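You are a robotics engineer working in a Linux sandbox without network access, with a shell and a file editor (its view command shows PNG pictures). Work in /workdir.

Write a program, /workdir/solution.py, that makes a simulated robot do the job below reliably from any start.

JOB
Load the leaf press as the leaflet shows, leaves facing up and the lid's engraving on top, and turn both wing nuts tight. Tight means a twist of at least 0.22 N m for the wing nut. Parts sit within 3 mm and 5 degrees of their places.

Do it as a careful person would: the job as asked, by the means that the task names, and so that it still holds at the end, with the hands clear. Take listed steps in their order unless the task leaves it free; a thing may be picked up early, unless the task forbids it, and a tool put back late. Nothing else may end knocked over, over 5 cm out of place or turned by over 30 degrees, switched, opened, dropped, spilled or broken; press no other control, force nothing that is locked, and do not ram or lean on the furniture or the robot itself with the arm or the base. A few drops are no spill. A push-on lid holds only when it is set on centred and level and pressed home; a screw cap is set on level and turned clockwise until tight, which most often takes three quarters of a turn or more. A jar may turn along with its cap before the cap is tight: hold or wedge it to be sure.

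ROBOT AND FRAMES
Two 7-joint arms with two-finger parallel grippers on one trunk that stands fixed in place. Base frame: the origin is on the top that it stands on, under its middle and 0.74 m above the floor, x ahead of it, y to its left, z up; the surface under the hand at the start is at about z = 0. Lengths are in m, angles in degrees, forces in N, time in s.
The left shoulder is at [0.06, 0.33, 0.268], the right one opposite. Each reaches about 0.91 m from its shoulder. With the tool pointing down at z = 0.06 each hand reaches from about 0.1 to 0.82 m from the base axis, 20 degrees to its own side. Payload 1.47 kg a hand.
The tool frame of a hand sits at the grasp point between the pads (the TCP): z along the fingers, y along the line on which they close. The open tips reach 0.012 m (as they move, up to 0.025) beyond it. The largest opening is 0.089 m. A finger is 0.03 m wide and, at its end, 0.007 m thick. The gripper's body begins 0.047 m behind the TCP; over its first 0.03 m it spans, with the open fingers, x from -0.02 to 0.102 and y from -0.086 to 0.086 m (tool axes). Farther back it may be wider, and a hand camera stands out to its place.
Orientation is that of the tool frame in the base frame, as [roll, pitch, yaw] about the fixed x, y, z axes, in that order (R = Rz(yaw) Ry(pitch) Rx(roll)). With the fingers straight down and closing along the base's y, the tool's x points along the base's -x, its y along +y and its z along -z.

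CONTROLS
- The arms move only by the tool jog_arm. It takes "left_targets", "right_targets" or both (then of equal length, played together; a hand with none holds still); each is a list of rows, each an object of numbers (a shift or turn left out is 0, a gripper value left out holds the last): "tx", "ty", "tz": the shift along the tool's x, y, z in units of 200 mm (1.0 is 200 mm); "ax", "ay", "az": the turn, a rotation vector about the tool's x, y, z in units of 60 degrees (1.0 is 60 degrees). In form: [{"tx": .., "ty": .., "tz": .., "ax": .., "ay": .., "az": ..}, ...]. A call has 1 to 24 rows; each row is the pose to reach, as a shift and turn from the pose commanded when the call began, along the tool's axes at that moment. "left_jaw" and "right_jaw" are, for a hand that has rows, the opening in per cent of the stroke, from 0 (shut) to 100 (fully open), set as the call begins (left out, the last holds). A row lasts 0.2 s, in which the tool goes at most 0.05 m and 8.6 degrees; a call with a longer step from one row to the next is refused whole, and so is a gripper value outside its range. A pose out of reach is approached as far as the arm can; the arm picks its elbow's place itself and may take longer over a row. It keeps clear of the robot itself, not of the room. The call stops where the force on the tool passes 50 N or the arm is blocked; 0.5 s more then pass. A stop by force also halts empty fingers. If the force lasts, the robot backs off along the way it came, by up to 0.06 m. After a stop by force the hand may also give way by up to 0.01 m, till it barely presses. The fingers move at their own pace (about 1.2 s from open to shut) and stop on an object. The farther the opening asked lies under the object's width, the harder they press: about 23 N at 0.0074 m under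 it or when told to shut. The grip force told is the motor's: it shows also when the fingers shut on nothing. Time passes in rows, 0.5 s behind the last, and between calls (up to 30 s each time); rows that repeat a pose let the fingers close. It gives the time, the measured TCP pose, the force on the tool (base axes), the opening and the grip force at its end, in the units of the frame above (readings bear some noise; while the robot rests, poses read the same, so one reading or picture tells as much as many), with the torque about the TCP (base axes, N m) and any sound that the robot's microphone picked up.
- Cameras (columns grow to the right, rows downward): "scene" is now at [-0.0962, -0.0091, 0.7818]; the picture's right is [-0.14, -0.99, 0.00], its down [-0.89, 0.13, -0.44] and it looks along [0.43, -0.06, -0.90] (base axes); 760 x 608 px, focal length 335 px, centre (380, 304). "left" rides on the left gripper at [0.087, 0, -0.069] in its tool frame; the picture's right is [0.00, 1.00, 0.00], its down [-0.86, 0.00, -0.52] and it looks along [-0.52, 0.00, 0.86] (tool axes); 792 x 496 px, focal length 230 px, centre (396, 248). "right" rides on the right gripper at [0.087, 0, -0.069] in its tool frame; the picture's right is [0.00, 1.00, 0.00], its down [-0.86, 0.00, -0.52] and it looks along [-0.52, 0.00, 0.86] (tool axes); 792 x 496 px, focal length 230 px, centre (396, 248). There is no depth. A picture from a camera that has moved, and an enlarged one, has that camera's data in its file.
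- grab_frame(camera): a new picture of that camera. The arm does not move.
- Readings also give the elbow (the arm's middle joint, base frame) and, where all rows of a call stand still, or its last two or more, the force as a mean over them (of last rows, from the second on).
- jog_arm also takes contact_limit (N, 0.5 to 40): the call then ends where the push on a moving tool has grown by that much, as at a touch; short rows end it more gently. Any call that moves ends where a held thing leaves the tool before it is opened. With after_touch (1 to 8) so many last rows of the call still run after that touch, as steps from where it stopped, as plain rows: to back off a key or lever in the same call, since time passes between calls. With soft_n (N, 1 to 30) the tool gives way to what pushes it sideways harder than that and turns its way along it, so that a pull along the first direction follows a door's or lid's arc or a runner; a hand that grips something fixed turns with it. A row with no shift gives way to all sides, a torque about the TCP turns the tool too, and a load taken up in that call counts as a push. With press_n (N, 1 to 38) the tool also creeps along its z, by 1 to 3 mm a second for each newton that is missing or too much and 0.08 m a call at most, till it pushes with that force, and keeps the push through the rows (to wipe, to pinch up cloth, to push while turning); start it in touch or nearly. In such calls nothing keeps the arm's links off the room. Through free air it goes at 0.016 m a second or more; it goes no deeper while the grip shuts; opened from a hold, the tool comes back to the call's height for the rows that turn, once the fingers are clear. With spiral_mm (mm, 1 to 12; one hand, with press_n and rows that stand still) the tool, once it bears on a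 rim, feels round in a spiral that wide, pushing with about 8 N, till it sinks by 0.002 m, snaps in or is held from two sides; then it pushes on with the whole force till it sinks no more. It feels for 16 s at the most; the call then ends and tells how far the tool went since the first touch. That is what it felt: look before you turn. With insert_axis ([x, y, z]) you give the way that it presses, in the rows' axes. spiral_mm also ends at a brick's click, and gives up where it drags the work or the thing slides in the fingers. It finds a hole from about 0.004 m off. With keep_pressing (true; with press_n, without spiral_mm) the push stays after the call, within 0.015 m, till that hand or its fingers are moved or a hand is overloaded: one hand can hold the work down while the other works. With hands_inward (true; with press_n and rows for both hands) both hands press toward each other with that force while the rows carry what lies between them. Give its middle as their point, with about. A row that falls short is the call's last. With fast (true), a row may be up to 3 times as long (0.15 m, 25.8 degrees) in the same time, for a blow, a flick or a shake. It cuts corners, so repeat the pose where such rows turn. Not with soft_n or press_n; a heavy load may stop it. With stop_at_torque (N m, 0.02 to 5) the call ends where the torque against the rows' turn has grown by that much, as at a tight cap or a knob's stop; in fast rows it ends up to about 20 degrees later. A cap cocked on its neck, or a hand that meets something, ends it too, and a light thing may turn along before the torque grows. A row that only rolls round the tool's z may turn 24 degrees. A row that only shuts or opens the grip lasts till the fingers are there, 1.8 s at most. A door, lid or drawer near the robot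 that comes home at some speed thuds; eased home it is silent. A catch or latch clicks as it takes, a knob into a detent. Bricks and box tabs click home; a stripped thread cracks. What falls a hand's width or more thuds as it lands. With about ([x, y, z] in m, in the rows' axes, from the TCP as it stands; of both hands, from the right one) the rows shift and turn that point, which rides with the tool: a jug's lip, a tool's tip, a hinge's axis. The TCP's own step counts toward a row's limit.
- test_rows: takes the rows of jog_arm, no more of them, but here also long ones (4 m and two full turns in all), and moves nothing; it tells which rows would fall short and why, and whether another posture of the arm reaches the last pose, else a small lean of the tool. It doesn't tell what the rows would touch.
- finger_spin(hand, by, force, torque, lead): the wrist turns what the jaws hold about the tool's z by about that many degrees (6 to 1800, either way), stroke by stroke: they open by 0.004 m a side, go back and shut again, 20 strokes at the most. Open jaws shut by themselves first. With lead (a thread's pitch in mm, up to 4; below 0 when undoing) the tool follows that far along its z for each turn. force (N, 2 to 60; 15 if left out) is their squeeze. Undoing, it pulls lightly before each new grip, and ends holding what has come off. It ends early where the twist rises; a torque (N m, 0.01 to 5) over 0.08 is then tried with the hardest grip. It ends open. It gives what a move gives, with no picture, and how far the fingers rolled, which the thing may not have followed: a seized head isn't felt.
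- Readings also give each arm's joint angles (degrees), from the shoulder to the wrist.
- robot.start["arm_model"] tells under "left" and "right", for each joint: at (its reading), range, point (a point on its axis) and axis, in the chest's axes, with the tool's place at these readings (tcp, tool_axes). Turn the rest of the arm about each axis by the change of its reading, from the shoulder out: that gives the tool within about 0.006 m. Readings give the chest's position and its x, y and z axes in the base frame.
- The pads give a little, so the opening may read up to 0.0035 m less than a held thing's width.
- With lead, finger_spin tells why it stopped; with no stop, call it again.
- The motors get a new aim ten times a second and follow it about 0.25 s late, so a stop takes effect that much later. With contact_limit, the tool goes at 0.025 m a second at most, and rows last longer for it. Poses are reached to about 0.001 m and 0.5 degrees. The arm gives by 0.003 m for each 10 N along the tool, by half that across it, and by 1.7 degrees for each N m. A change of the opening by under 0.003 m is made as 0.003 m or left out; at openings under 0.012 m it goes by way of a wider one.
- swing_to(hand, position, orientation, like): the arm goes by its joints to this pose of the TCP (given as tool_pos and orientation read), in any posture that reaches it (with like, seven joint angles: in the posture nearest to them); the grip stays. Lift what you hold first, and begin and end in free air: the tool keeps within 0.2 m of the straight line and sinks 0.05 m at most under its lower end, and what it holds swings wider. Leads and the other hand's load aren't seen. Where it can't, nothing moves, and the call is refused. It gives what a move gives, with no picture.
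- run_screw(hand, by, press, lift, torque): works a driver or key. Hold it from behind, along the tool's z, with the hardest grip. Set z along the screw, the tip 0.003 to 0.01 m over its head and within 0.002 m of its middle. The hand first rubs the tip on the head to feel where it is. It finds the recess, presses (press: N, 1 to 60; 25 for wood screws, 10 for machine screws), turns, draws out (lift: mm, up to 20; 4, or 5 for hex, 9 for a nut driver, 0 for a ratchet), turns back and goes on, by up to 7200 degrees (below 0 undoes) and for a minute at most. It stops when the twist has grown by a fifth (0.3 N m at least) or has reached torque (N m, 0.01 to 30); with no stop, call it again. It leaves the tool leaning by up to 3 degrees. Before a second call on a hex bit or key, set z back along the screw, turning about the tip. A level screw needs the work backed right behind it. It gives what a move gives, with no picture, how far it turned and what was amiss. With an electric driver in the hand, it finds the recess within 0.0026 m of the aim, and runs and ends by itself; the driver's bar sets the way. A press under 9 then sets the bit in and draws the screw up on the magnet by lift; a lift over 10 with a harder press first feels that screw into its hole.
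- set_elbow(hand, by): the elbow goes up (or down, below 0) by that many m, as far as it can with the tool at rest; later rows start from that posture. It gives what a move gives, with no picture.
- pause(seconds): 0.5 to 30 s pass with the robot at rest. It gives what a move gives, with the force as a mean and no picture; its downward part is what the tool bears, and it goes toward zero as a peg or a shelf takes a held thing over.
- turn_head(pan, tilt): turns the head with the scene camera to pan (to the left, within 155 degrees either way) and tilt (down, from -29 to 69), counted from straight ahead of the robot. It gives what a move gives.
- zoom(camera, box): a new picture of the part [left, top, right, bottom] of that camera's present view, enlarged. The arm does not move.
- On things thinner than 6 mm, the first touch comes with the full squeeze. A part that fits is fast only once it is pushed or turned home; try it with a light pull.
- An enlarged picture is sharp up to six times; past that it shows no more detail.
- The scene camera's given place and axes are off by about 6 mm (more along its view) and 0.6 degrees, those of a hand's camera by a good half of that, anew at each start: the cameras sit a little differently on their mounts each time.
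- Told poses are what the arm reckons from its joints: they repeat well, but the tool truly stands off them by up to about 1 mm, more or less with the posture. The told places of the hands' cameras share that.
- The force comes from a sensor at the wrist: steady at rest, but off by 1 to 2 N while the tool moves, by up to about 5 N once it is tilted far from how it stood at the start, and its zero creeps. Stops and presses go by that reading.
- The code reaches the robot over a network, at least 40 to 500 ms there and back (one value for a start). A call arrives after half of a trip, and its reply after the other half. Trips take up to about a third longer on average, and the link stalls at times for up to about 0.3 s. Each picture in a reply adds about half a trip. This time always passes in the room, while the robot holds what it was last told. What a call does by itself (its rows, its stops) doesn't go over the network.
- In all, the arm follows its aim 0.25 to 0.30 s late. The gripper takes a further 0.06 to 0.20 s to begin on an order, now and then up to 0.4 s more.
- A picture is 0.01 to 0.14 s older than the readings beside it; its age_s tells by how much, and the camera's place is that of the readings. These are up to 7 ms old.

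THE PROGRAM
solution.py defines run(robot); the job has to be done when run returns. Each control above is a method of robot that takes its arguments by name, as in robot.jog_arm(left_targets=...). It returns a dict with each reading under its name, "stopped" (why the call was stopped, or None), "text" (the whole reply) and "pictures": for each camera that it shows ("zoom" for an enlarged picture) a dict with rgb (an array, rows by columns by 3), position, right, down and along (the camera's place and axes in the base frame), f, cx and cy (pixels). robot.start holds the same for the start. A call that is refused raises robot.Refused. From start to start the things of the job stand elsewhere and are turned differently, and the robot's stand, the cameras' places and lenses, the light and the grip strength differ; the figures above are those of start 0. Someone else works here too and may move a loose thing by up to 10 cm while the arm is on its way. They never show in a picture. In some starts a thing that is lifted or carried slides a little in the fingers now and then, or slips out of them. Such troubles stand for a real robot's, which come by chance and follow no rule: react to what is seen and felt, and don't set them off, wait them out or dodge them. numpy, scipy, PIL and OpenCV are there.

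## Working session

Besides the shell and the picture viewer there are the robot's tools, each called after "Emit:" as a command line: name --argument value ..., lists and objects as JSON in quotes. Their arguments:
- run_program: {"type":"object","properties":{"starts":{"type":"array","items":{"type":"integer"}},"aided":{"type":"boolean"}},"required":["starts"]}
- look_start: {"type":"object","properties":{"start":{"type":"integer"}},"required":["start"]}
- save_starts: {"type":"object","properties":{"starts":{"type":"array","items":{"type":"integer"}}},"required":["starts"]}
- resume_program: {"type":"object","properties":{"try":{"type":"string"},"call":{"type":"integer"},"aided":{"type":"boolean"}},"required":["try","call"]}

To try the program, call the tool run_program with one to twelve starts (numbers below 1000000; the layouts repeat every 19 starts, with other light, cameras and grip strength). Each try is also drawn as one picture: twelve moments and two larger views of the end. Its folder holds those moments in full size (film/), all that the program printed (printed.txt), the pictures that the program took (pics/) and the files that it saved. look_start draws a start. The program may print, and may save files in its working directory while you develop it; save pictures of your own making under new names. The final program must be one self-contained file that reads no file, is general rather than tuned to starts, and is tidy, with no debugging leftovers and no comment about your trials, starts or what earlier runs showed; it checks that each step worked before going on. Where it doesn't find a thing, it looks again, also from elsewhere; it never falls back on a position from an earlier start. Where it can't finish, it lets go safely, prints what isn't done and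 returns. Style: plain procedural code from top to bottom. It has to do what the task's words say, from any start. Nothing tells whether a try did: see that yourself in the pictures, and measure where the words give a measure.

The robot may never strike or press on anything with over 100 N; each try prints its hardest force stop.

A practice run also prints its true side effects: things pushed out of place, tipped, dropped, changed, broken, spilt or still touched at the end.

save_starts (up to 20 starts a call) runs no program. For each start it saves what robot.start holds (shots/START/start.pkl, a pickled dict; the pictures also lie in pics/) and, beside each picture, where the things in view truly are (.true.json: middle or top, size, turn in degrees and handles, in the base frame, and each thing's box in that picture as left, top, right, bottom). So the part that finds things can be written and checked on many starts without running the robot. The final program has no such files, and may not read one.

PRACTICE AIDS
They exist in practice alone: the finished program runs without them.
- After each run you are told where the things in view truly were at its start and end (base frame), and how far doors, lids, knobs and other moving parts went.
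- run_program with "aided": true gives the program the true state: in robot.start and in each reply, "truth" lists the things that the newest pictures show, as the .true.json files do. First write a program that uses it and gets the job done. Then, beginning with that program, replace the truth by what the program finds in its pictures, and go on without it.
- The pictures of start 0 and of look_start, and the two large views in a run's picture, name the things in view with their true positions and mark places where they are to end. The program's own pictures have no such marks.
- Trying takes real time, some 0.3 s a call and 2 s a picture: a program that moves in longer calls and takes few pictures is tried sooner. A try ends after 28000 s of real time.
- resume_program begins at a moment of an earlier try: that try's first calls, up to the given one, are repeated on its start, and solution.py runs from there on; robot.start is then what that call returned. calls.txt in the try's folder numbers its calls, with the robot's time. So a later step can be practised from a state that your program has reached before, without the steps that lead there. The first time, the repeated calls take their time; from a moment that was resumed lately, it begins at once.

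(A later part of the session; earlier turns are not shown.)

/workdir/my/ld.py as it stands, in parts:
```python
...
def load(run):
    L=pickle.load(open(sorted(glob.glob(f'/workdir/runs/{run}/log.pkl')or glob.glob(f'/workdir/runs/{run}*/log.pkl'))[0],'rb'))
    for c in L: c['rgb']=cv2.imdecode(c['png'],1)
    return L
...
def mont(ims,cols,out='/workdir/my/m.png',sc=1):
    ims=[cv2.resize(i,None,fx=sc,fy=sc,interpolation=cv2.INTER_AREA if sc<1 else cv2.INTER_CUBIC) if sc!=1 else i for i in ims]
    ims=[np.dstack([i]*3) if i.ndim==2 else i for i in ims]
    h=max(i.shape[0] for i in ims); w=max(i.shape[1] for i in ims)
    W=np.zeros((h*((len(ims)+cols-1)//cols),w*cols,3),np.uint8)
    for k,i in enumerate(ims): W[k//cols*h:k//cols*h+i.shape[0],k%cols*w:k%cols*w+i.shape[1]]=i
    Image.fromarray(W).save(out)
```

```bash
cd /workdir; cat my/parts/j_job.py my/dev.py
```

```text
# ---------------------------------------------------------------- the steps of the job

def place_press():
    """Sees to it that the press stands along the board's free middle, with no nut beside it."""
    for _ in range(5):
        take_stock()
        press, board = loose("base")[0], state["board"]
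        x, y, _ = to_local(board, press["at"])
        good = -0.03 < x < 0.07 and abs(y) < 0.025 and abs(wrap(heading(board["axes"].T @ press["axes"][:, 0]) - 90, 180)) < 15
        places = [dict(press, cost=-1)] * int(good and lean_of(press) < 1)
        places += [dict(press, at=from_local(board, [x, 0, THICK["base"]]), axes=board["axes"] @ turn("z", 90), cost=abs(x - 0.02) * 10)
                   for x in np.arange(-0.02, 0.061, 0.01)]

        def in_the_way(place):
            return [thing for thing in state["things"] if thing["kind"] not in ("base", "washer")
                    and min(gap_to(place, point) for point in top_points(thing)[::5]) < (0.022 if thing["kind"] == "nut" else 0.012)]

        place = min(places, key=lambda place: place["cost"] + sum(2 if thing["kind"] == "nut" else 5 for thing in in_the_way(place)))
        nuts = [thing for thing in in_the_way(place) if thing["kind"] == "nut"]
        if nuts:
            nut = max(nuts, key=lambda nut: gap_to(press, nut["at"]))
            examine(use(hands_for(nut["at"])[0]), nut)
            move_nut(nut, top_points(place))
        elif place["cost"] < 0:
            return
        else:
            move_press(press, place)
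    raise Trouble("the press doesn't stand clear")


def move_press(press, place):
    for hand in hands_for(press["at"]):
        examine(use(hand), press)
        grip = first_in_reach(hand, plate_grips(hand, press))
        if grip:
            break
    else:
        raise Trouble("neither hand can get at the base")
    pick(hand, press, grip)
    poses = [tool_for(dict(place, axes=place["axes"] @ turn("z", flip))) for flip in (0, 180)]
    option = first_in_reach(hand, by_cost([{"poses": [pose], "cost": abs(wrist_angle(hand, pose) - state[hand + "_joint angles"][6])} for pose in poses]))
    if option is None:
        raise Trouble("the base's place is out of reach")
    set_down(hand, option["poses"][0], low_carry(hand, option["poses"][0]))
    examine(hand, press)


def measure_held_plate(hand):
    """Finds how the plate sits in the fingers from its edges and its near hole, and returns the picture."""
    width, height = 2 * state["lens"][hand][2]
    view = photo(hand, (0.21 * width, 0, 0.79 * width, 0.58 * height))
    shape, plate = outline(LENGTH, WIDTH, holes=True), held_thing()
    shape = shape[to_local(tool(hand), from_local(plate, shape[:, :3]))[:, 0] > 0.025]
    plate = fit_outline([view], plate, shape, (0.007, 0.004, 0.002, 0.0008), (0.006, 0.006, 0.002, 0.05, 0.05, 0.05))
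    ends = fit_outline([view], plate, shape[shape[:, 3] != 0], (0.0008,), np.full(6, 1e-7))
    if min(plate["support"], ends["support"]) < 0.4:
        raise Trouble(f"the {plate['kind']} doesn't sit in the fingers as it should")
    state["held"].update(at=to_local(tool(hand), plate["at"]), axes=tool(hand)["axes"].T @ plate["axes"])
    return view


def search_pattern(pose):
    """The pose itself, then poses a little beside it."""
    shifts = sorted(((x, y) for x in range(-3, 4) for y in range(-1, 2)), key=lambda shift: np.hypot(shift[0], 1.2 * shift[1]))
    return [offset(pose, turn("z", yaw_of(pose)) @ [0.001 * x, 0.001 * y, 0]) for x, y in shifts[:17]]


def slip_over_bolts(hand, pose):
    """From a pose at which the held thing is level with the bolts' tips, feels its way down past them."""
    for trial in search_pattern(pose):
        start = offset(trial, 0.003 * UP)
        carry(hand, start, 0)
        align(hand, start)
        if not feel(hand, UP * (pose["at"][2] - 0.0065 - tool(hand)["at"][2]), 3) or tool(hand)["at"][2] < pose["at"][2] - 0.004:
            return
        move(hand, [offset(tool(hand), 0.004 * UP)])
    raise Trouble(f"the {state['held']['thing']['kind']} doesn't go over the bolts")


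def lower_to(hand, height):
    """Lowers the held thing along the bolts till it lies with its top at a height."""
    drop = held_thing()["at"][2] - height
    if drop > 0.008:
        feel(hand, UP * (0.005 - drop), 8, 0.003)
    feel(hand, UP * (height - 0.001 - held_thing()["at"][2]), 3)
    if held_thing()["at"][2] > height + 0.005:
        raise Trouble(f"the {state['held']['thing']['kind']} sticks on the bolts")
    release(hand)


def load_layer(kind):
    place_press()
    press = loose("base")[0]
    plate = min(loose(kind), key=lambda plate: plate["at"][1])
    for hand in hands_for(plate["at"]):
        if press.get("seen_by") != use(hand):
            examine(hand, press)
        examine(hand, plate)
        grip = first_in_reach(hand, plate_grips(hand, plate))
        if grip:
            break
    else:
        raise Trouble(f"neither hand can get at the {kind}")
    pick(hand, plate, grip)
    press["seen_by"] = None
    tips = bolt_tips(press)
    places = [{"at": tips.mean(0) + THICK[kind] * UP, "axes": press["axes"] @ turn("z", flip)} for flip in (0, 180)]
    place = min(places, key=lambda place: abs(wrap(yaw_of(tool_for(place)) - 90 * SIDE[hand])))
    ahead = -turn("z", yaw_of(tool_for(place)))[:, 0]
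    carry(hand, offset(tool_for(place), 0.008 * UP - 0.03 * ahead))
    near = max(tips, key=lambda tip: tip @ ahead)
    seen = find_bolt(measure_held_plate(hand), near, 0.003)
    if seen is None:
        raise Trouble("the press isn't where it was")
    slip_over_bolts(hand, tool_for(offset(place, seen - near)))
    feel(hand, -0.003 * UP, 6)
    measure_held_plate(hand)
    if lean_of(held_thing()) > 2.5:
        raise Trouble(f"the {kind} hangs on a bolt")
    lower_to(hand, stack_top()["at"][2] + THICK[kind])
    forget(plate)
    below = state["top"], state["stack"]
    state.update(top=kind, stack=state["stack"] + THICK[kind])
    try:
        examine(hand, press)
    except Trouble:
        state["top"], state["stack"] = below
        raise
    state["needed"].remove(kind)


def load_washer(end):
    take_stock()
    press, washer = loose("base")[0], max(loose("washer"), key=lambda washer: washer["at"][2])
    for hand in SIDE:
        examine(use(hand), washer)
        points, grips = obstacles(washer["at"], washer), []
        for yaw in range(0, 360, 30):
            pose = pointing_down(washer["at"] + UP * (fingertip(WASHER_SIZE) - WASHER_THICK - 0.001), yaw)
            spare = room(pose, points, 0.034, WASHER_SIZE) - 0.0004
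            if spare > -0.002:
                grips.append({"poses": [backed_off(pose, max(-spare, 0))], "opening": 0.034, "width": WASHER_SIZE, "least": 0.019,
                              "squeeze": 0.018, "on_floor": spare < 0.001, "cost": abs(wrap(yaw - yaw_of(tool(hand))))})
        grip = first_in_reach(hand, by_cost(grips))
        if grip:
            break
    else:
        raise Trouble("neither hand can get at a washer")
    pick(hand, washer, grip)
    facing = held_thing()["axes"]
    state["held"]["back"] = tool_for({"at": stack_top()["at"] + WASHER_THICK * UP, "axes": facing})
    tip = free_bolt(hand, press, end)
    place = {"at": tip + WASHER_THICK * UP, "axes": held_thing()["axes"]}
    carry(hand, offset(tool_for(place), 0.01 * UP))
    slip_over_bolts(hand, tool_for(place))
    seat = np.r_[tip[:2], stack_top()["at"][2] + WASHER_THICK]
    lower_to(hand, seat[2])
    forget(washer)
    seen = washer_in_view(hand, seat)
    if seen is None or np.linalg.norm(seen["at"] - seat) > 0.0025:
        raise Trouble("the washer doesn't lie round its bolt")
    state["needed"].remove("washer")


def free_bolt(hand, press, end):
    """The tip of a bolt, seen from straight above."""
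    for _ in range(2):
        tip = bolt_tips(press)[end]
        look_down_on(hand, tip, 0.15)
        seen = find_bolt(close_up(hand, tip, 0.012), tip, 0.005)
        if seen is not None:
            return seen
        examine(hand, press)
    raise Trouble("can't make out the bolt")


def stand_up(nut):
    """Pinches a lying nut by its wing tips and, with the hand tilted, stands it on the lid. False if it can't be pinched so."""
    grip = first_in_reach("left", pinches(nut, obstacles(nut["at"], nut)))
    if grip is None:
        return False
    pick("left", nut, grip)
    lid, options = stack_top()["at"], []
    for yaw, tilt in ((120, 70), (135, 70), (105, 70), (120, 62), (150, 70), (90, 70)):
        pose = pointing_down(lid, yaw, tilt)
        body = to_local(tool("left"), top_points(held_thing())) @ pose["axes"].T
        pose["at"] = lid - np.r_[body[:, :2].mean(0), body[:, 2].min()]
        options.append({"poses": [pointing_down(np.r_[pose["at"][:2], CARRY_HEIGHT], yaw), pose]})
    option = first_in_reach("left", options)
    if option is None:
        raise Trouble("the left hand can't be tilted over the lid")
    carry("left", option["poses"][0])
    set_down("left", option["poses"][1])
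    move("left", [offset(tool("left"), 0.04 * UP)])
    return True


def grip_wings(nut):
    """Centres an upright nut under the left hand by a pinch on its tips, then takes its wings flat between the fingers."""
    poses = [pointing_down(nut["at"] + NUT_GRIP_HEIGHT * UP, heading(nut["axes"][:, 0]) + flip) for flip in (0, 180)]
    flats = min(poses, key=lambda pose: abs(wrist_angle("left", pose) - 70))
    tips = dict(flats, axes=turn("z", -90) @ flats["axes"])
    if np.linalg.norm(tool("left")["at"] - flats["at"]) > 0.01:
        travel("left", hover_over(tips), 0.046)
        descend("left", tips)
        if feel("left", UP * (tips["at"][2] - tool("left")["at"][2]), 3):
            raise Trouble("a finger came down on the wing nut")
    else:
        move("left", [tips])
    span = set_jaws("left", NUT_SPAN - 0.003)
    gripped = state["left_gripper_force"] > 5
    set_jaws("left", 0.046)
    if not gripped or abs(span - NUT_SPAN) > 0.002:
        raise Trouble("the wing nut isn't between the fingers")
    move("left", [flats])
    if not 0.002 < set_jaws("left", 0) < 0.005:
        set_jaws("left", 0.046)
        raise Trouble("the fingers didn't close on the wings")


def start_nut(nut, end):
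    """Takes an upright nut by its wings and sets it on a bolt, till a light pull shows that the thread holds it."""
    grip_wings(nut)
    pose = tool("left")
    state["held"] = {"hand": "left", "thing": nut, "back": pose, "opening": 0.046,
                     "at": np.array([0, 0, pose["at"][2] - nut["at"][2]]), "axes": pose["axes"].T @ level(nut["at"], pose["axes"])["axes"]}
    tip = free_bolt("left", loose("base")[0], end)
    pose = pointing_down(tip + UP * (NUT_HEIGHT / 2 + state["held"]["at"][2]), from_shoulder("left", tip)[1] + 270)
    carry("left", offset(pose, 0.012 * UP))
    for trial in search_pattern(pose)[:9]:
        start = offset(trial, 0.004 * UP)
        carry("left", start, 0)
        align("left", start)
        unloaded = control("pause", seconds=0.6)["left_ft_force"][2]
        if feel("left", -0.008 * UP, 3):
            seated = tool("left")
            move("left", [offset(seated, 0.004 * UP)])
            if control("pause", seconds=0.6)["left_ft_force"][2] < unloaded - 0.7:
                move("left", [offset(seated, 0.0005 * UP)])
                forget(nut)
                state["held"] = None
                state["needed"].remove("nut")
                state["nuts_on"].append(end)
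                return
        move("left", [offset(tool("left"), UP * (start["at"][2] - tool("left")["at"][2]))])
    raise Trouble("the wing nut doesn't take the thread")


def run_down():
    """Turns the nut in the left hand clockwise, half a turn a grip, till it is tight. Pressing down keeps the press from turning along."""
    for _ in range(20):
        start = tool("left")
        unloaded = state["left_wrist_torque"][2]
        stroke = min(180, state["left_joint angles"][6] + 150)
        jog("left", [start] * 4, press_n=PRESS_DOWN)
        pressed = tool("left")
        stop = jog("left", [dict(pressed, axes=turn("z", -stroke * part / 24) @ pressed["axes"]) for part in range(1, 25)],
                   press_n=PRESS_DOWN, stop_at_torque=TIGHT)
        end = tool("left")
        twist = state["left_wrist_torque"][2] - unloaded
        for _ in range(6):
            if state["left_wrist_torque"][2] - unloaded < 0.1:
                break
            jog("left", [dict(tool("left"), axes=turn("z", 2.5) @ tool("left")["axes"])] * 2, press_n=PRESS_DOWN)
        set_jaws("left", 0.046)
        if twist > 0.85 * TIGHT:
            move("left", [hover_over(tool("left"))])
            return
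        turned = (yaw_of(start) - yaw_of(end) + 90) % 360 - 90
        grip_wings({"at": start["at"] - UP * (NUT_GRIP_HEIGHT + 0.001 * turned / 360), "axes": turn("z", yaw_of(end))})
    raise Trouble("the wing nut doesn't get tight")


def nut_on_bolt(end):
    take_stock()
    press = loose("base")[0]
    examine(use("left"), press)
    tip, seat = bolt_tips(press)[end], stack_top()["at"][2] + WASHER_THICK
    nut = nut_in_view("left", np.r_[tip[:2], seat + 0.011], (seat, tip[2]))
    if nut is None or lean_of(nut) > 25 or np.hypot(*(nut["at"] - tip)[:2]) > 0.004:
        raise Trouble("can't see the wing nut on its bolt")
    return nut


def load_nut(end):
    if end in state["nuts_on"]:
        grip_wings(nut_on_bolt(end))
        return run_down()
    for _ in range(5):
        take_stock()
        nut = min(loose("nut"), key=lambda nut: np.linalg.norm(nut["at"] - stack_top()["at"]))
        examine(use("left" if from_shoulder("left", nut["at"])[0] < 0.68 else "right"), nut)
        if lean_of(nut) < 20 and nut["at"][2] > 0.045:
            start_nut(nut, end)
            return run_down()
        if not (use("left") and stand_up(nut)):
            move_nut(nut, np.zeros((0, 3)))
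    raise Trouble("the wing nut doesn't stand up")


def persist(step, *arguments):
    """Does a step, and after a mishap does it again."""
    for attempts_left in range(6, -1, -1):
        try:
            return step(*arguments)
        except Trouble as trouble:
            if not attempts_left:
                raise
            print(f"Trying again: {trouble}.")
            recover()


def begin(robot):
    state.clear()
    state.update(robot.start, robot=robot, things=[], held=None, top="base", stack=0.0, nuts_on=[], turning_line=0.32,
                 needed=[*LAYERS, "washer", "washer", "base", "nut", "nut"], random=np.random.default_rng(0),
                 gain={}, mount={}, camera={}, lens={})
    for hand in SIDE:
        picture, pose = robot.start["pictures"][hand], tool(hand)
        state["gain"][hand], state["mount"][hand] = np.ones(3), np.zeros(6)
        state["camera"][hand] = to_local(pose, picture["position"])
        state["lens"][hand] = (pose["axes"].T @ np.column_stack([picture["right"], picture["down"], picture["along"]]),
                               picture["f"], np.array([picture["cx"], picture["cy"]]))


def run(robot):
    begin(robot)
    steps = [("set up the left camera", prepare, "left"), ("set up the right camera", prepare, "right")]
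    steps += [(f"lay layer {number} ({kind})", load_layer, kind) for number, kind in enumerate(LAYERS, 1)]
    steps += [(f"lay the {side} washer", load_washer, end) for end, side in enumerate(("right", "left"))]
    steps += [(f"screw on the {side} wing nut", load_nut, end) for end, side in enumerate(("right", "left"))]
    steps += [("check that the right wing nut is still tight", load_nut, 0)]
    for done, (_, step, argument) in enumerate(steps):
        try:
            persist(step, argument)
        except Trouble as trouble:
            print(f"Stopped: {trouble}. Not done: " + "; ".join(name for name, _, _ in steps[done:]) + ".")
            break
    else:
        print("The leaf press is loaded and both wing nuts are tight.")
    for finish in (recover, lambda: park("left"), lambda: park("right")):
        try:
            finish()
        except Trouble as trouble:
            print(f"Couldn't get a hand clear: {trouble}.")


# ======== development wrapper (not part of the program)
import pickle as _pk, time as _t, traceback as _tb
_L=open('trace.txt','w',buffering=1); _P=[]; _TR={}; _D=[0]; _N=[0]; _NOW=[0]
np.set_printoptions(precision=4,suppress=True,linewidth=200)
def _w(*a): _L.write(f"{_N[0]:4d} {_NOW[0]:6.1f} "+'  '*_D[0]+' '.join(map(str,a))+'\n')
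_C=open('calls2.txt','w',buffering=1)
class _Proxy:
    def __init__(s,r): s._r=r; s.start=r.start; s.Refused=r.Refused
    def __getattr__(s,n):
        def f(**k):
            _N[0]+=1
            try: r=getattr(s._r,n)(**k)
            except s._r.Refused as e: _w('REFUSED',n,e); raise
            _NOW[0]=r.get('time',_NOW[0])
            h=k.get('hand') or k.get('camera') or ('right' if 'right_targets' in k else 'left')
            if n in('grab_frame','zoom'):
                c=dict(list(r['pictures'].values())[0]); c['png']=cv2.imencode('.jpg',c.pop('rgb'),[1,96])[1]; c['tag']=h+':'+n; c['call']=_N[0]
                c['S']={k:v for k,v in state.items() if k.startswith(('left_','right_'))}; c['truth']=r.get('truth'); c['gain']=state['gain'][h].copy(); c['mount']=state['mount'][h].copy(); c['camera']=state['camera'][h]; c['tw']=state.get('table_warmth'); _P.append(c)
                if r.get('truth'): _TR['now']=r['truth']
            elif n=='test_rows': _C.write(f"{_N[0]} test {h} {r['text'][:200]}\n")
            else:
                snd=[l for l in r['text'].split('\n') if 'sound' in l or 'heard' in l]
                _C.write(f"{_N[0]} {r['time']} {n} {h} n{len(k.get(h+'_targets',[]))} { {a:b for a,b in k.items() if 'targets' not in a and n=='jog_arm'} } {np.round(np.array(r[h+'_tool_pos'])*1e3,1).tolist()} {r[h+'_orientation']} F{r[h+'_ft_force']} T{r[h+'_wrist_torque'][2]} o{r[h+'_opening']} g{r[h+'_gripper_force']} J{np.round(r[h+'_joint angles']).astype(int).tolist()} {r['stopped'] or ''} {snd or ''}\n")
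                if snd: _w('SOUND',snd)
                if r['stopped'] and 'contact_limit' not in k: _w('STOP',r['stopped'])
            return r
        return f
_NM={'base':'press base','nut':'wing nut','washer':'washer','lid':'lid','felt':'felt','red':'red leaf blotter','green':'green leaf blotter','yellow':'yellow leaf blotter'}
def _err(t):
    T=[u for u in _TR.get('now',[]) if _NM[t['kind']] in u['name']]
    s=f"{t['kind']} {np.round(t['at']*1e3,1)} yaw {heading(t['axes'][:,0]):.1f} lean {lean_of(t):.1f}"
    if not T: return s
    u=min(T,key=lambda u:np.hypot(*(u['centre'][:2]-t['at'][:2])))
    return s+f" | err {np.round((t['at']-u['centre'])[:2]*1e3,1)} yaw {wrap(heading(t['axes'][:,0])-u['yaw'],180):.1f} tilt {u['tilt']} z {u['foot_top_z']}"
def _hook(name,post=None,enter=True):
    f=globals()[name]
    def g(*a,**k):
        short=[x if isinstance(x,(str,int)) else x.get('kind','') if isinstance(x,dict) else '' for x in a]
        if enter: _w('>',name,*[x for x in short if x!=''])
        _D[0]+=enter
        try: r=f(*a,**k)
        except Trouble as e:
            if not getattr(e,'told',0): _w('!!',name,e); e.told=1
            raise
        finally: _D[0]-=enter
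        if post: 
            x=post(r,*a)
            if x: _w('=',name,x)
        return r
    globals()[name]=g
for _n in 'prepare load_layer load_washer load_nut move_press move_nut stand_up start_nut run_down recover'.split(): _hook(_n)
_hook('examine',lambda r,h,t:h[0]+' '+_err(t),False)
_hook('calibrate',lambda r,*a:f"q {r:.2f} {np.round(state['mount'][a[0][0]['hand']][:3]*1e3,1)} mad {state['dbg'][1]*1e3:.2f}",False)
_hook('find_bolt',lambda r,v,near,h:f"{None if r is None else np.round((r-near)[:2]*1e3,2)} s {state['dbg']:.2f}",False)
_hook('fit_nut',lambda r,*a:f"score {r['score']:.0f} "+_err(r),False)
_hook('find_leaflet',lambda r,*a:f"{r['at']} {heading(r['axes'][:,0]):.1f} board {state['board']['at']} {heading(state['board']['axes'][:,0]):.1f}",False)
_hook('sightings',lambda r,v,k:k+' '+' '.join(f"{np.round(t['at']*1e3).astype(int).tolist()}:{t['score']:.2f}" for t in r[:5]),False)
_hook('measure_held_plate',lambda r,*a:f"{np.round(state['held']['at']*1e3,2)} {np.round(Rotation.from_matrix(state['held']['axes']@turn('y',180)).as_euler('xyz',degrees=True),2)}",False)
_hook('pick',lambda r,h,t,g:f"{h[0]} {t['kind']} {np.round(state['held']['at']*1e3,1)} yaw {yaw_of(tool(h)):.0f} lean {180-lean_of(tool(h)):.0f} o {state[h+'_opening']} g {state[h+'_gripper_force']}",False)
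_hook('slip_over_bolts',lambda r,h,p:f"at {np.round((tool(h)['at']-p['at'])*1e3,1)}",False)
_hook('low_carry',lambda r,*a:f"{r:.3f}",False)
_hook('washer_in_view',lambda r,h,p:f"{None if r is None else np.round((r['at']-p)*1e3,1)}",False)
_fo=fit_outline
def fit_outline(*a,**k):
    r=_fo(*a,**k); _C.write(f"   fit {np.round(r['at']*1e3,1)} lean {lean_of(r):.1f} sup {r['support']:.2f}\n"); return r
_persist=persist
def persist(step,*a):
    _pk.dump({k:v for k,v in state.items() if k not in('robot','pictures','dbg')},open(f'state_{_N[0]}.pkl','wb'))
    return _persist(step,*a)
_run=run
def run(robot):
    t0=_t.time()
    try: (globals().get('_main') or _run)(_Proxy(robot))
    except BaseException: _w(_tb.format_exc()); raise
    finally: _w('END real',round(_t.time()-t0),'cpu',round(_t.process_time())); _pk.dump(_P,open('log.pkl','wb'))
```

```bash
cd /workdir; sed -n 150,215p runs/015_start0/calls2.txt | cut -c1-230
```

```text
180 218.7 pause left n0 {} [300.2, 420.3, 340.0] [-180.0, 0.2, -90.1] F[-0.3, 0.2, 0.4] T0.01 o0.0889 g0.1 J[-18, -44, -1, 135, -1, 89, -109]  
   fit [ 229.7 -325.7   27.6] lean 0.2 sup 0.65
182 223.0 jog_arm right n3 {'contact_limit': 6} [229.9, -361.5, 46.7] [-179.8, -33.9, 90.9] F[0.7, -0.4, 0.4] T0.06 o0.0676 g0.1 J[-158, 91, 84, 167, -63, 86, -83]  
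183 224.6 jog_arm right n5 {} [229.8, -361.5, 46.6] [-179.9, -34.4, 90.5] F[0.2, -0.5, 0.3] T0.02 o0.0676 g0.2 J[-159, 91, 83, 167, -63, 86, -83]  
184 226.2 jog_arm right n5 {} [229.6, -361.4, 47.4] [179.6, -33.8, 91.3] F[0.1, -0.4, 0.4] T0.01 o0.0676 g0.0 J[-159, 92, 84, 168, -63, 86, -84]  
185 227.9 jog_arm right n5 {} [229.8, -360.2, 46.3] [-179.8, -33.9, 90.9] F[0.1, -0.4, 0.5] T0.01 o0.0676 g0.0 J[-158, 91, 84, 168, -63, 85, -83]  
186 229.5 jog_arm right n5 {} [230.4, -361.3, 46.3] [-179.8, -33.9, 90.4] F[0.2, -0.2, 0.3] T0.01 o0.0676 g0.0 J[-158, 91, 84, 168, -63, 85, -83]  
187 231.2 jog_arm right n5 {} [229.6, -361.8, 47.0] [179.5, -34.3, 91.3] F[0.3, -0.1, 0.5] T0.03 o0.0676 g0.1 J[-159, 92, 84, 168, -62, 86, -84]  
188 233.2 jog_arm right n7 {'contact_limit': 3} [229.1, -358.0, 42.1] [179.5, -34.3, 91.3] F[0.1, -0.2, 0.3] T0.02 o0.0676 g0.1 J[-159, 91, 82, 168, -64, 85, -84]  
189 234.4 jog_arm right n1 {'right_jaw': 52.80898876404495} [229.0, -358.1, 42.3] [179.6, -34.3, 91.2] F[0.0, -0.4, 1.1] T0.03 o0.0489 g4.0 J[-159, 91, 82, 168, -64, 85, -84]  
190 236.1 jog_arm right n5 {} [229.7, -357.8, 129.8] [179.5, -34.3, 91.3] F[0.2, -0.2, 0.2] T0.02 o0.0484 g4.2 J[-156, 96, 105, 166, -44, 92, -77]  
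191 238.7 jog_arm right n10 {} [349.5, -172.3, 102.2] [179.6, -34.4, 91.2] F[0.3, -0.3, 0.5] T0.03 o0.0484 g3.9 J[-98, 77, 91, 159, -63, 50, -40]  
192 240.1 pause left n0 {} [300.2, 420.4, 340.0] [-180.0, 0.2, -90.0] F[-0.2, 0.4, 0.5] T0.01 o0.0889 g0.1 J[-18, -44, -1, 135, -1, 89, -109]  
   fit [ 349.7 -130.4   77.7] lean 0.1 sup 0.76
   fit [ 349.7 -130.4   77.7] lean 0.1 sup 0.48
194 241.7 jog_arm right n4 {} [347.9, -149.7, 106.2] [179.7, -34.3, 91.3] F[0.4, -0.4, 0.2] T0.03 o0.0484 g3.9 J[-93, 76, 92, 159, -64, 47, -35]  
195 244.4 jog_arm right n10 {'contact_limit': 3} [348.5, -150.1, 96.5] [179.7, -34.3, 91.3] F[0.1, 0.0, 0.4] T0.02 o0.0484 g4.0 J[-92, 75, 89, 159, -66, 46, -35]  
196 245.8 jog_arm right n4 {'contact_limit': 6} [348.8, -150.2, 94.4] [179.6, -34.3, 91.3] F[-0.2, -0.1, 3.0] T0.04 o0.0489 g4.2 J[-92, 75, 89, 159, -66, 46, -35]  
197 247.2 pause left n0 {} [300.2, 420.2, 340.0] [-180.0, 0.2, -90.1] F[-0.3, 0.6, 0.3] T0.01 o0.0889 g0.1 J[-18, -44, -1, 135, -1, 89, -109]  
   fit [ 348.8 -107.3   68. ] lean 0.4 sup 0.82
   fit [ 348.8 -107.3   68. ] lean 0.4 sup 0.61
199 248.6 jog_arm right n12 {'contact_limit': 8} [349.1, -149.9, 93.0] [179.7, -34.3, 91.3] F[0.6, -0.2, 0.0] T0.05 o0.0484 g4.2 J[-92, 75, 88, 159, -67, 45, -35] stopped in row 3 (right hand): the force on the tool changed by as 
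200 249.8 jog_arm right n24 {'contact_limit': 3} [348.1, -149.7, 91.5] [179.7, -34.3, 91.3] F[0.1, -0.1, 0.8] T0.03 o0.0489 g4.0 J[-92, 75, 88, 159, -67, 45, -35] stopped in row 3 (right hand): the force on the tool changed by as 
201 251.1 jog_arm right n3 {} [348.2, -149.8, 130.4] [179.7, -34.3, 91.3] F[0.0, 0.1, 0.0] T0.0 o0.0484 g3.3 J[-94, 76, 97, 159, -59, 50, -35]  
202 253.9 jog_arm right n11 {} [229.4, -358.2, 130.4] [179.6, -34.2, 91.3] F[0.1, 0.2, 0.5] T0.01 o0.0484 g3.9 J[-156, 96, 105, 166, -43, 92, -78]  
203 257.7 jog_arm right n3 {'contact_limit': 6} [229.2, -357.8, 50.3] [179.6, -34.3, 91.3] F[0.0, -0.4, 0.2] T0.01 o0.0484 g3.9 J[-159, 94, 84, 168, -63, 88, -82]  
204 261.1 jog_arm right n15 {'contact_limit': 3} [229.1, -358.1, 39.3] [179.6, -34.3, 91.3] F[0.0, -0.1, 0.5] T0.0 o0.0489 g4.0 J[-159, 93, 81, 168, -66, 86, -83] stopped in row 14 (right hand): the force on the tool changed by as
205 262.1 jog_arm right n2 {} [229.2, -358.1, 39.3] [179.6, -34.3, 91.4] F[0.2, -0.4, 0.6] T0.03 o0.0484 g3.7 J[-159, 93, 81, 168, -66, 86, -83]  
206 263.4 jog_arm right n1 {'right_jaw': 76.40449438202248} [229.1, -358.1, 39.3] [179.6, -34.3, 91.4] F[0.4, -0.3, 0.4] T0.04 o0.0684 g0.0 J[-159, 93, 81, 168, -66, 86, -83]  
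207 264.6 jog_arm right n3 {} [229.1, -374.4, 65.0] [179.6, -34.3, 91.4] F[0.3, -0.1, 0.5] T0.03 o0.0684 g0.1 J[-159, 94, 88, 166, -58, 90, -84]  
208 265.5 jog_arm right n1 {'right_jaw': 76.85393258426967} [229.1, -374.4, 64.9] [179.6, -34.3, 91.4] F[0.3, -0.1, 0.4] T0.03 o0.0684 g0.1 J[-159, 94, 88, 166, -58, 90, -84]  
209 266.9 jog_arm right n4 {} [229.1, -391.9, 129.9] [179.6, -34.3, 91.4] F[0.2, 0.2, 0.2] T0.02 o0.0684 g0.1 J[-155, 95, 104, 160, -44, 95, -81]  
210 test right every row is in reach
211 270.1 jog_arm right n12 {} [322.6, -135.9, 183.6] [-179.8, -0.1, 44.7] F[-0.2, 0.1, 0.3] T0.0 o0.0684 g0.2 J[-97, 35, 137, 148, -26, 62, 13]  
212 271.5 pause left n0 {} [300.2, 420.3, 340.0] [-180.0, 0.2, -90.0] F[-0.1, 0.3, 0.7] T0.0 o0.0889 g0.0 J[-18, -44, -1, 135, -1, 89, -109]  
   fit [ 348.3 -109.6   25. ] lean 0.2 sup 0.98
   fit [ 348.3 -109.7   24. ] lean 0.0 sup 0.98
216 test right every row is in reach
217 276.7 jog_arm right n18 {} [290.5, -334.0, 174.3] [179.9, 0.2, 150.1] F[0.1, 0.2, 0.1] T0.01 o0.0684 g0.1 J[-113, 85, 129, 159, -52, 98, -99]  
218 278.1 pause left n0 {} [300.3, 420.1, 339.9] [-180.0, 0.2, -90.1] F[-0.2, 0.2, 0.6] T0.0 o0.0889 g0.0 J[-18, -44, -1, 135, -1, 89, -109]  
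   fit [ 228.3 -324.7   27.2] lean 0.1 sup 1.00
   fit [ 228.3 -324.7   27. ] lean 0.0 sup 1.00
220 test right right hand would fall short: row 3 (row 3: the arm would meet the robot's body; short by 0.076 m and 0.0 degrees; another posture of the arm reaches the last pose)
221 test right right hand would fall short: row 7 (row 7: the arm would meet the robot's body; short by 0.078 m and 0.0 degrees; another posture of the arm reaches the last pose)
222 test right right hand would fall short: row 3 (row 3: the arm would meet the robot's body; short by 0.078 m and 0.0 degrees; another posture of the arm reaches the last pose)
223 test right right hand would fall short: row 7 (row 7: the arm would meet the robot's body; short by 0.078 m and 0.0 degrees; another posture of the arm reaches the last pose)
224 test right right hand would fall short: row 3 (row 3: the arm would meet the robot's body; short by 0.088 m and 0.0 degrees; another posture of the arm reaches the last pose)
225 test right right hand would fall short: row 7 (row 7: the arm would meet the robot's body; short by 0.052 m and 0.0 degrees; another posture of the arm reaches the last pose)
226 test right right hand would fall short: row 3 (row 3: the arm would meet the robot's body; short by 0.067 m and 0.0 degrees; another posture of the arm reaches the last pose)
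227 test right right hand would fall short: row 7 (row 7: the arm would meet the robot's body; short by 0.076 m and 0.0 degrees; another posture of the arm reaches the last pose)
228 test right right hand would fall short: row 3 (row 3: the arm would meet the robot's body; short by 0.088 m and 0.0 degrees; another posture of the arm reaches the last pose)
229 test right right hand would fall short: row 7 (row 7: the arm would meet the robot's body; short by 0.064 m and 0.0 degrees; another posture of the arm reaches the last pose)
230 test right right hand would fall short: row 2, 3 (row 2: the arm would meet the robot's body; short by 0.005 m and 4.0 degrees; another posture of the arm reaches the last pose)
231 test right right hand would fall short: row 4, 5, 6, 7 (row 4: the arm would meet the robot's body; short by 0.01 m and 32.0 degrees; another posture of the arm reaches the last pose)
232 test right right hand would fall short: row 3 (row 3: the arm would meet the robot's body; short by 0.086 m and 0.0 degrees; another posture of the arm reaches the last pose)
233 test right right hand would fall short: row 7 (row 7: the arm would meet the robot's body; short by 0.066 m and 0.0 degrees; another posture of the arm reaches the last pose)
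234 test right right hand would fall short: row 2, 3 (row 2: the arm would meet the robot's body; short by 0.004 m and 3.0 degrees; another posture of the arm reaches the last pose)
235 test right right hand would fall short: row 4, 5, 6, 7 (row 4: the arm would meet the robot's body; short by 0.01 m and 31.0 degrees; another posture of the arm reaches the last pose)
236 test right right hand would fall short: row 3 (row 3: the arm would meet the robot's body; short by 0.051 m and 0.0 degrees; another posture of the arm reaches the last pose)
237 test right right hand would fall short: row 3, 4, 5, 6, 7 (row 3: the arm would meet the robot's body; short by 0.003 m and 5.0 degrees; another posture of the arm reaches the last pose)
238 test right right hand would fall short: row 3 (row 3: the arm would meet the robot's body; short by 0.077 m and 0.0 degrees; another posture of the arm reaches the last pose)
239 test right right hand would fall short: row 4, 5, 6, 7 (row 4: the arm would meet the robot's body; short by 0.011 m and 32.0 degrees; another posture of the arm reaches the last pose)
240 test right right hand would fall short: row 2, 3 (row 2: the arm would meet the robot's body; short by 0.005 m and 4.0 degrees; another posture of the arm reaches the last pose)
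241 test right right hand would fall short: row 4, 5, 6, 7 (row 4: joint 1, 4 at its end (1 is at the shoulder); short by 0.01 m and 27.0 degrees; another posture of the arm reaches the last pose)
242 test right right hand would fall short: row 2, 3 (row 2: the arm would meet the robot's body; short by 0.006 m and 5.0 degrees; another posture of the arm reaches the last pose)
243 test right right hand would fall short: row 3, 4, 5, 6, 7 (row 3: the arm would meet the robot's body; short by 0.003 m and 11.0 degrees; another posture of the arm reaches the last pose)
```

```bash
cd /workdir; cat my/ld.py; cat my/off.py; ls runs/015_start0 runs/015_start0/pics | head -80; grep -n "^2[5-6][0-9] \|^37[7-9] \|^38[0-5] " runs/015_start0/calls2.txt | cut -c1-330
```

```text
import pickle,numpy as np,cv2,glob,json
from scipy.spatial.transform import Rotation as Rot
from PIL import Image
np.set_printoptions(precision=4,suppress=True,linewidth=200)
def load(run):
    L=pickle.load(open(sorted(glob.glob(f'/workdir/runs/{run}/log.pkl')or glob.glob(f'/workdir/runs/{run}*/log.pkl'))[0],'rb'))
    for c in L: c['rgb']=cv2.imdecode(c['png'],1)
    return L
def tool(c,h):
    return np.array(c['S'][h+'_tool_pos']),Rot.from_euler('xyz',c['S'][h+'_orientation'],degrees=True).as_matrix()
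def mont(ims,cols,out='/workdir/my/m.png',sc=1):
    ims=[cv2.resize(i,None,fx=sc,fy=sc,interpolation=cv2.INTER_AREA if sc<1 else cv2.INTER_CUBIC) if sc!=1 else i for i in ims]
    ims=[np.dstack([i]*3) if i.ndim==2 else i for i in ims]
    h=max(i.shape[0] for i in ims); w=max(i.shape[1] for i in ims)
    W=np.zeros((h*((len(ims)+cols-1)//cols),w*cols,3),np.uint8)
    for k,i in enumerate(ims): W[k//cols*h:k//cols*h+i.shape[0],k%cols*w:k%cols*w+i.shape[1]]=i
    Image.fromarray(W).save(out)
import sys,glob,time
from ld import *
src=''.join(open(f).read() for f in sorted(glob.glob('/workdir/my/parts/*.py')))
exec(compile(src,'sol','exec'))
def setup(L):
    state.update(gain={h:np.ones(3) for h in SIDE},camera={h:np.array([.0868,0,-.0695]) for h in SIDE},mount={h:np.zeros(6) for h in SIDE})
    for h in SIDE:
        cs=[c for c in L if c['tag']==h+':survey']
        if cs: balance_colours(V(cs[0]))
def V(c):
    state.update({k:v for k,v in c['S'].items()}); v=make_view(c['tag'].split(':')[0],c); v['tag']=c['tag']; v['S']=c['S']; return v
def u8(p): return np.clip(np.nan_to_num(p),0,255).astype('u1')
import pickle
def cal(s):
    L=load(f'013_start{s}'); setup(L); M=pickle.load(open('/workdir/my/mounts.pkl','rb'))
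    for h in SIDE: state['mount'][h]=M[s,h]
    return L
def nutsets(s):
    L=cal(s); T=[t for t in L[0]['all'] if t['name']=='wing nut']
    vs=[V(c) for c in L if c['tag'].endswith('z:nut')]
    for k in(0,3):
        g=vs[k:k+3]
        yield g,min(T,key=lambda t:np.linalg.norm(project(g[0],np.array(t['centre']))-[396,248]))
runs/015_start0:
calls.txt
calls2.txt
film
film.png
log.pkl
pics
printed.txt
solution.py
state_0.pkl
state_25.pkl
state_50.pkl
trace.txt

runs/015_start0/pics:
000_left.json
000_left.png
000_right.json
000_right.png
000_scene.json
000_scene.png
009_left.json
009_left.png
013_left.json
013_left.png
017_left.json
017_left.png
020_left.json
020_left.png
024_left.json
024_left.png
028_left.json
028_left.png
032_left.json
032_left.png
041_right.json
041_right.png
045_right.json
045_right.png
049_right.json
049_right.png
052_right.json
052_right.png
056_right.json
056_right.png
060_right.json
060_right.png
064_right.json
064_right.png
069_right.json
069_right.png
070_zoom.json
070_zoom.png
071_zoom.json
071_zoom.png
072_zoom.json
072_zoom.png
073_zoom.json
073_zoom.png
078_zoom.json
078_zoom.png
079_zoom.json
079_zoom.png
080_zoom.json
080_zoom.png
085_zoom.json
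085_zoom.png
090_zoom.json
090_zoom.png
094_zoom.json
094_zoom.png
099_zoom.json
099_zoom.png
104_zoom.json
104_zoom.png
108_zoom.json
108_zoom.png
113_zoom.json
113_zoom.png
117_zoom.json
222:250 293.5 jog_arm right n1 {'right_jaw': 52.80898876404495} [229.3, -358.5, 41.8] [-179.7, -34.0, 91.0] F[0.3, -0.2, 1.3] T0.05 o0.0484 g4.0 J[-158, 92, 82, 168, -64, 86, -83]  
223:251 295.2 jog_arm right n5 {} [228.0, -357.6, 129.6] [-179.8, -34.0, 91.0] F[0.2, 0.2, 0.2] T0.01 o0.0484 g4.5 J[-155, 98, 104, 165, -44, 95, -75]  
224:252 297.8 jog_arm right n10 {} [349.4, -173.4, 101.5] [-179.8, -33.8, 90.7] F[0.3, 0.1, 0.3] T0.03 o0.0484 g3.8 J[-97, 81, 91, 159, -66, 53, -37]  
225:253 299.2 pause left n0 {} [300.3, 420.2, 339.9] [-180.0, 0.2, -90.1] F[-0.1, 0.2, 0.6] T0.0 o0.0889 g0.1 J[-18, -44, -1, 135, -1, 89, -109]  
228:255 300.8 jog_arm right n4 {} [348.8, -151.1, 106.0] [-179.2, -34.3, 90.6] F[0.3, -0.2, 0.8] T0.02 o0.0484 g4.0 J[-92, 80, 91, 158, -66, 51, -33]  
229:256 302.5 jog_arm right n5 {} [348.6, -150.9, 106.1] [-179.7, -33.7, 90.9] F[0.2, 0.1, 0.2] T0.02 o0.0484 g3.5 J[-92, 79, 92, 158, -66, 51, -33]  
230:257 305.1 jog_arm right n10 {'contact_limit': 3} [348.8, -150.6, 96.6] [-179.8, -33.7, 90.9] F[0.0, -0.1, 0.2] T0.01 o0.0484 g4.2 J[-92, 79, 90, 158, -68, 50, -33]  
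231:258 306.6 jog_arm right n4 {'contact_limit': 6} [348.6, -150.5, 94.3] [-179.7, -33.8, 90.9] F[0.2, -0.1, 1.0] T0.01 o0.0484 g3.9 J[-92, 79, 89, 158, -69, 50, -33]  
232:259 307.9 pause left n0 {} [300.4, 420.0, 339.9] [-180.0, 0.2, -90.1] F[-0.2, 0.4, 0.3] T0.01 o0.0889 g0.0 J[-18, -44, -1, 135, -1, 89, -109]  
235:261 309.4 jog_arm right n11 {'contact_limit': 8} [348.9, -150.3, 93.0] [-179.7, -33.7, 90.9] F[0.0, 0.3, 0.4] T0.01 o0.0484 g4.1 J[-91, 79, 89, 158, -69, 49, -33] stopped in row 3 (right hand): the force on the tool changed by as much as was asked; the commanded pose now lies on the row's line, as far along as the tool got 
236:262 310.6 jog_arm right n24 {'contact_limit': 3} [348.9, -150.5, 92.1] [-179.7, -33.8, 90.9] F[0.0, 0.0, 1.2] T0.03 o0.0484 g5.2 J[-91, 79, 88, 158, -69, 49, -33] stopped in row 3 (right hand): the force on the tool changed by as much as was asked; the commanded pose now lies on the row's line, as far along as the tool got 
237:263 311.9 jog_arm right n3 {} [348.1, -150.4, 129.8] [-179.8, -33.7, 90.9] F[0.1, 0.1, 0.4] T0.01 o0.0484 g4.6 J[-93, 80, 97, 158, -62, 53, -33]  
238:264 314.7 jog_arm right n11 {} [230.2, -357.7, 129.6] [-179.5, -34.0, 91.0] F[0.4, 0.2, 0.4] T0.04 o0.0484 g4.1 J[-154, 98, 105, 165, -44, 94, -75]  
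239:265 318.6 jog_arm right n3 {'contact_limit': 6} [229.1, -357.9, 49.2] [179.9, -34.1, 90.9] F[0.2, 0.1, 0.5] T0.03 o0.0484 g4.3 J[-159, 94, 84, 168, -63, 88, -82]  
240:266 321.8 jog_arm right n15 {'contact_limit': 3} [228.7, -358.6, 39.5] [-180.0, -34.0, 90.8] F[0.1, 0.3, 0.4] T0.01 o0.0484 g4.0 J[-159, 94, 81, 168, -66, 87, -83] stopped in row 13 (right hand): the force on the tool changed by as much as was asked; the commanded pose now lies on the row's line, as far along as the tool got
241:267 322.9 jog_arm right n2 {} [228.8, -358.5, 39.6] [179.9, -34.0, 90.9] F[0.0, 0.4, 0.3] T0.01 o0.0484 g3.7 J[-159, 94, 81, 168, -66, 87, -83]  
242:268 324.1 jog_arm right n1 {'right_jaw': 76.40449438202248} [229.0, -358.6, 40.5] [179.9, -34.0, 90.9] F[0.2, 0.5, 0.5] T0.02 o0.0681 g0.0 J[-159, 94, 81, 168, -66, 87, -83]  
243:269 325.4 jog_arm right n3 {} [229.2, -374.9, 65.2] [179.9, -34.0, 90.9] F[0.1, 0.2, 0.5] T0.01 o0.0681 g0.1 J[-159, 94, 89, 166, -59, 90, -83]  
354:378 420.3 jog_arm right n4 {} [348.2, -150.1, 106.6] [-179.9, -33.5, 91.1] F[0.5, -0.1, 0.2] T0.04 o0.0484 g3.8 J[-92, 86, 92, 158, -71, 57, -30]  
355:379 422.0 jog_arm right n5 {} [348.4, -150.3, 106.3] [179.7, -33.6, 91.1] F[0.2, 0.1, 0.2] T0.02 o0.0484 g3.9 J[-92, 87, 92, 158, -72, 58, -30]  
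356:380 424.6 jog_arm right n10 {'contact_limit': 3} [348.3, -150.2, 96.3] [179.7, -33.6, 91.1] F[0.2, 0.1, 0.3] T0.02 o0.0489 g4.0 J[-92, 87, 89, 158, -74, 56, -30]  
357:381 426.1 jog_arm right n4 {'contact_limit': 6} [348.5, -149.9, 94.0] [179.7, -33.7, 91.1] F[-0.1, 0.4, 3.3] T0.02 o0.0489 g4.4 J[-92, 86, 89, 158, -74, 56, -30]  
358:382 427.4 pause left n0 {} [300.3, 419.8, 339.9] [-180.0, 0.2, -90.1] F[-0.3, 0.2, 0.2] T0.0 o0.0889 g0.1 J[-18, -44, -1, 135, -1, 89, -109]  
361:384 429.1 jog_arm right n12 {'contact_limit': 8} [348.7, -149.8, 91.6] [179.7, -33.7, 91.1] F[0.6, 0.5, 0.2] T0.05 o0.0484 g3.8 J[-92, 86, 88, 158, -74, 56, -30] stopped in row 4 (right hand): the force on the tool changed by as much as was asked; the commanded pose now lies on the row's line, as far along as the tool got 
362:385 430.5 jog_arm right n24 {'contact_limit': 3} [348.6, -149.6, 89.4] [179.7, -33.9, 91.1] F[0.0, -0.1, 1.0] T0.02 o0.0489 g3.7 J[-92, 86, 88, 158, -75, 55, -30] stopped in row 4 (right hand): the force on the tool changed by as much as was asked; the commanded pose now lies on the row's line, as far along as the tool got 
```

```bash
cd /workdir/my; cat > t6.py <<'E'
from ld import *
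import sys
L=load(sys.argv[1]); want=[int(a) for a in sys.argv[2:]]
ims=[c['rgb'] for c in L if c['call'] in want]
for c in L:
    if c['call'] in want and c['truth']:
        print(c['call'],[(t['name'],np.round(np.array(t['centre'])*1e3,1).tolist(),t['yaw'],t['tilt'],t['foot_top_z']) for t in c['truth'] if 'felt' in t['name'] or 'base' in t['name']])
mont(ims,2)
E
python t6.py 015_start0 193 198 254 260
```

```text
193 [('press base', [348.0, -110.0, 41.0], 91.0, 0, [0.009, 0.073]), ('felt pad', [421.0, 100.0, 24.0], -89.0, 0, [0.021, 0.027]), ('felt pad', [350.0, -140.0, 84.0], -90.0, 0, [0.081, 0.087])]
198 [('press base', [348.0, -110.0, 41.0], 91.0, 0, [0.009, 0.073]), ('felt pad', [421.0, 100.0, 24.0], -89.0, 0, [0.021, 0.027]), ('felt pad', [349.0, -117.0, 76.0], -89.0, 0, [0.073, 0.079])]
254 [('press base', [348.0, -110.0, 41.0], 91.0, 0, [0.009, 0.073]), ('felt pad', [421.0, 100.0, 24.0], -89.0, 0, [0.021, 0.027]), ('felt pad', [349.0, -141.0, 84.0], -89.0, 0, [0.08, 0.087])]
260 [('press base', [348.0, -110.0, 41.0], 91.0, 0, [0.009, 0.073]), ('felt pad', [421.0, 100.0, 24.0], -89.0, 0, [0.021, 0.027]), ('felt pad', [349.0, -118.0, 76.0], -89.0, 0, [0.073, 0.079])]
```

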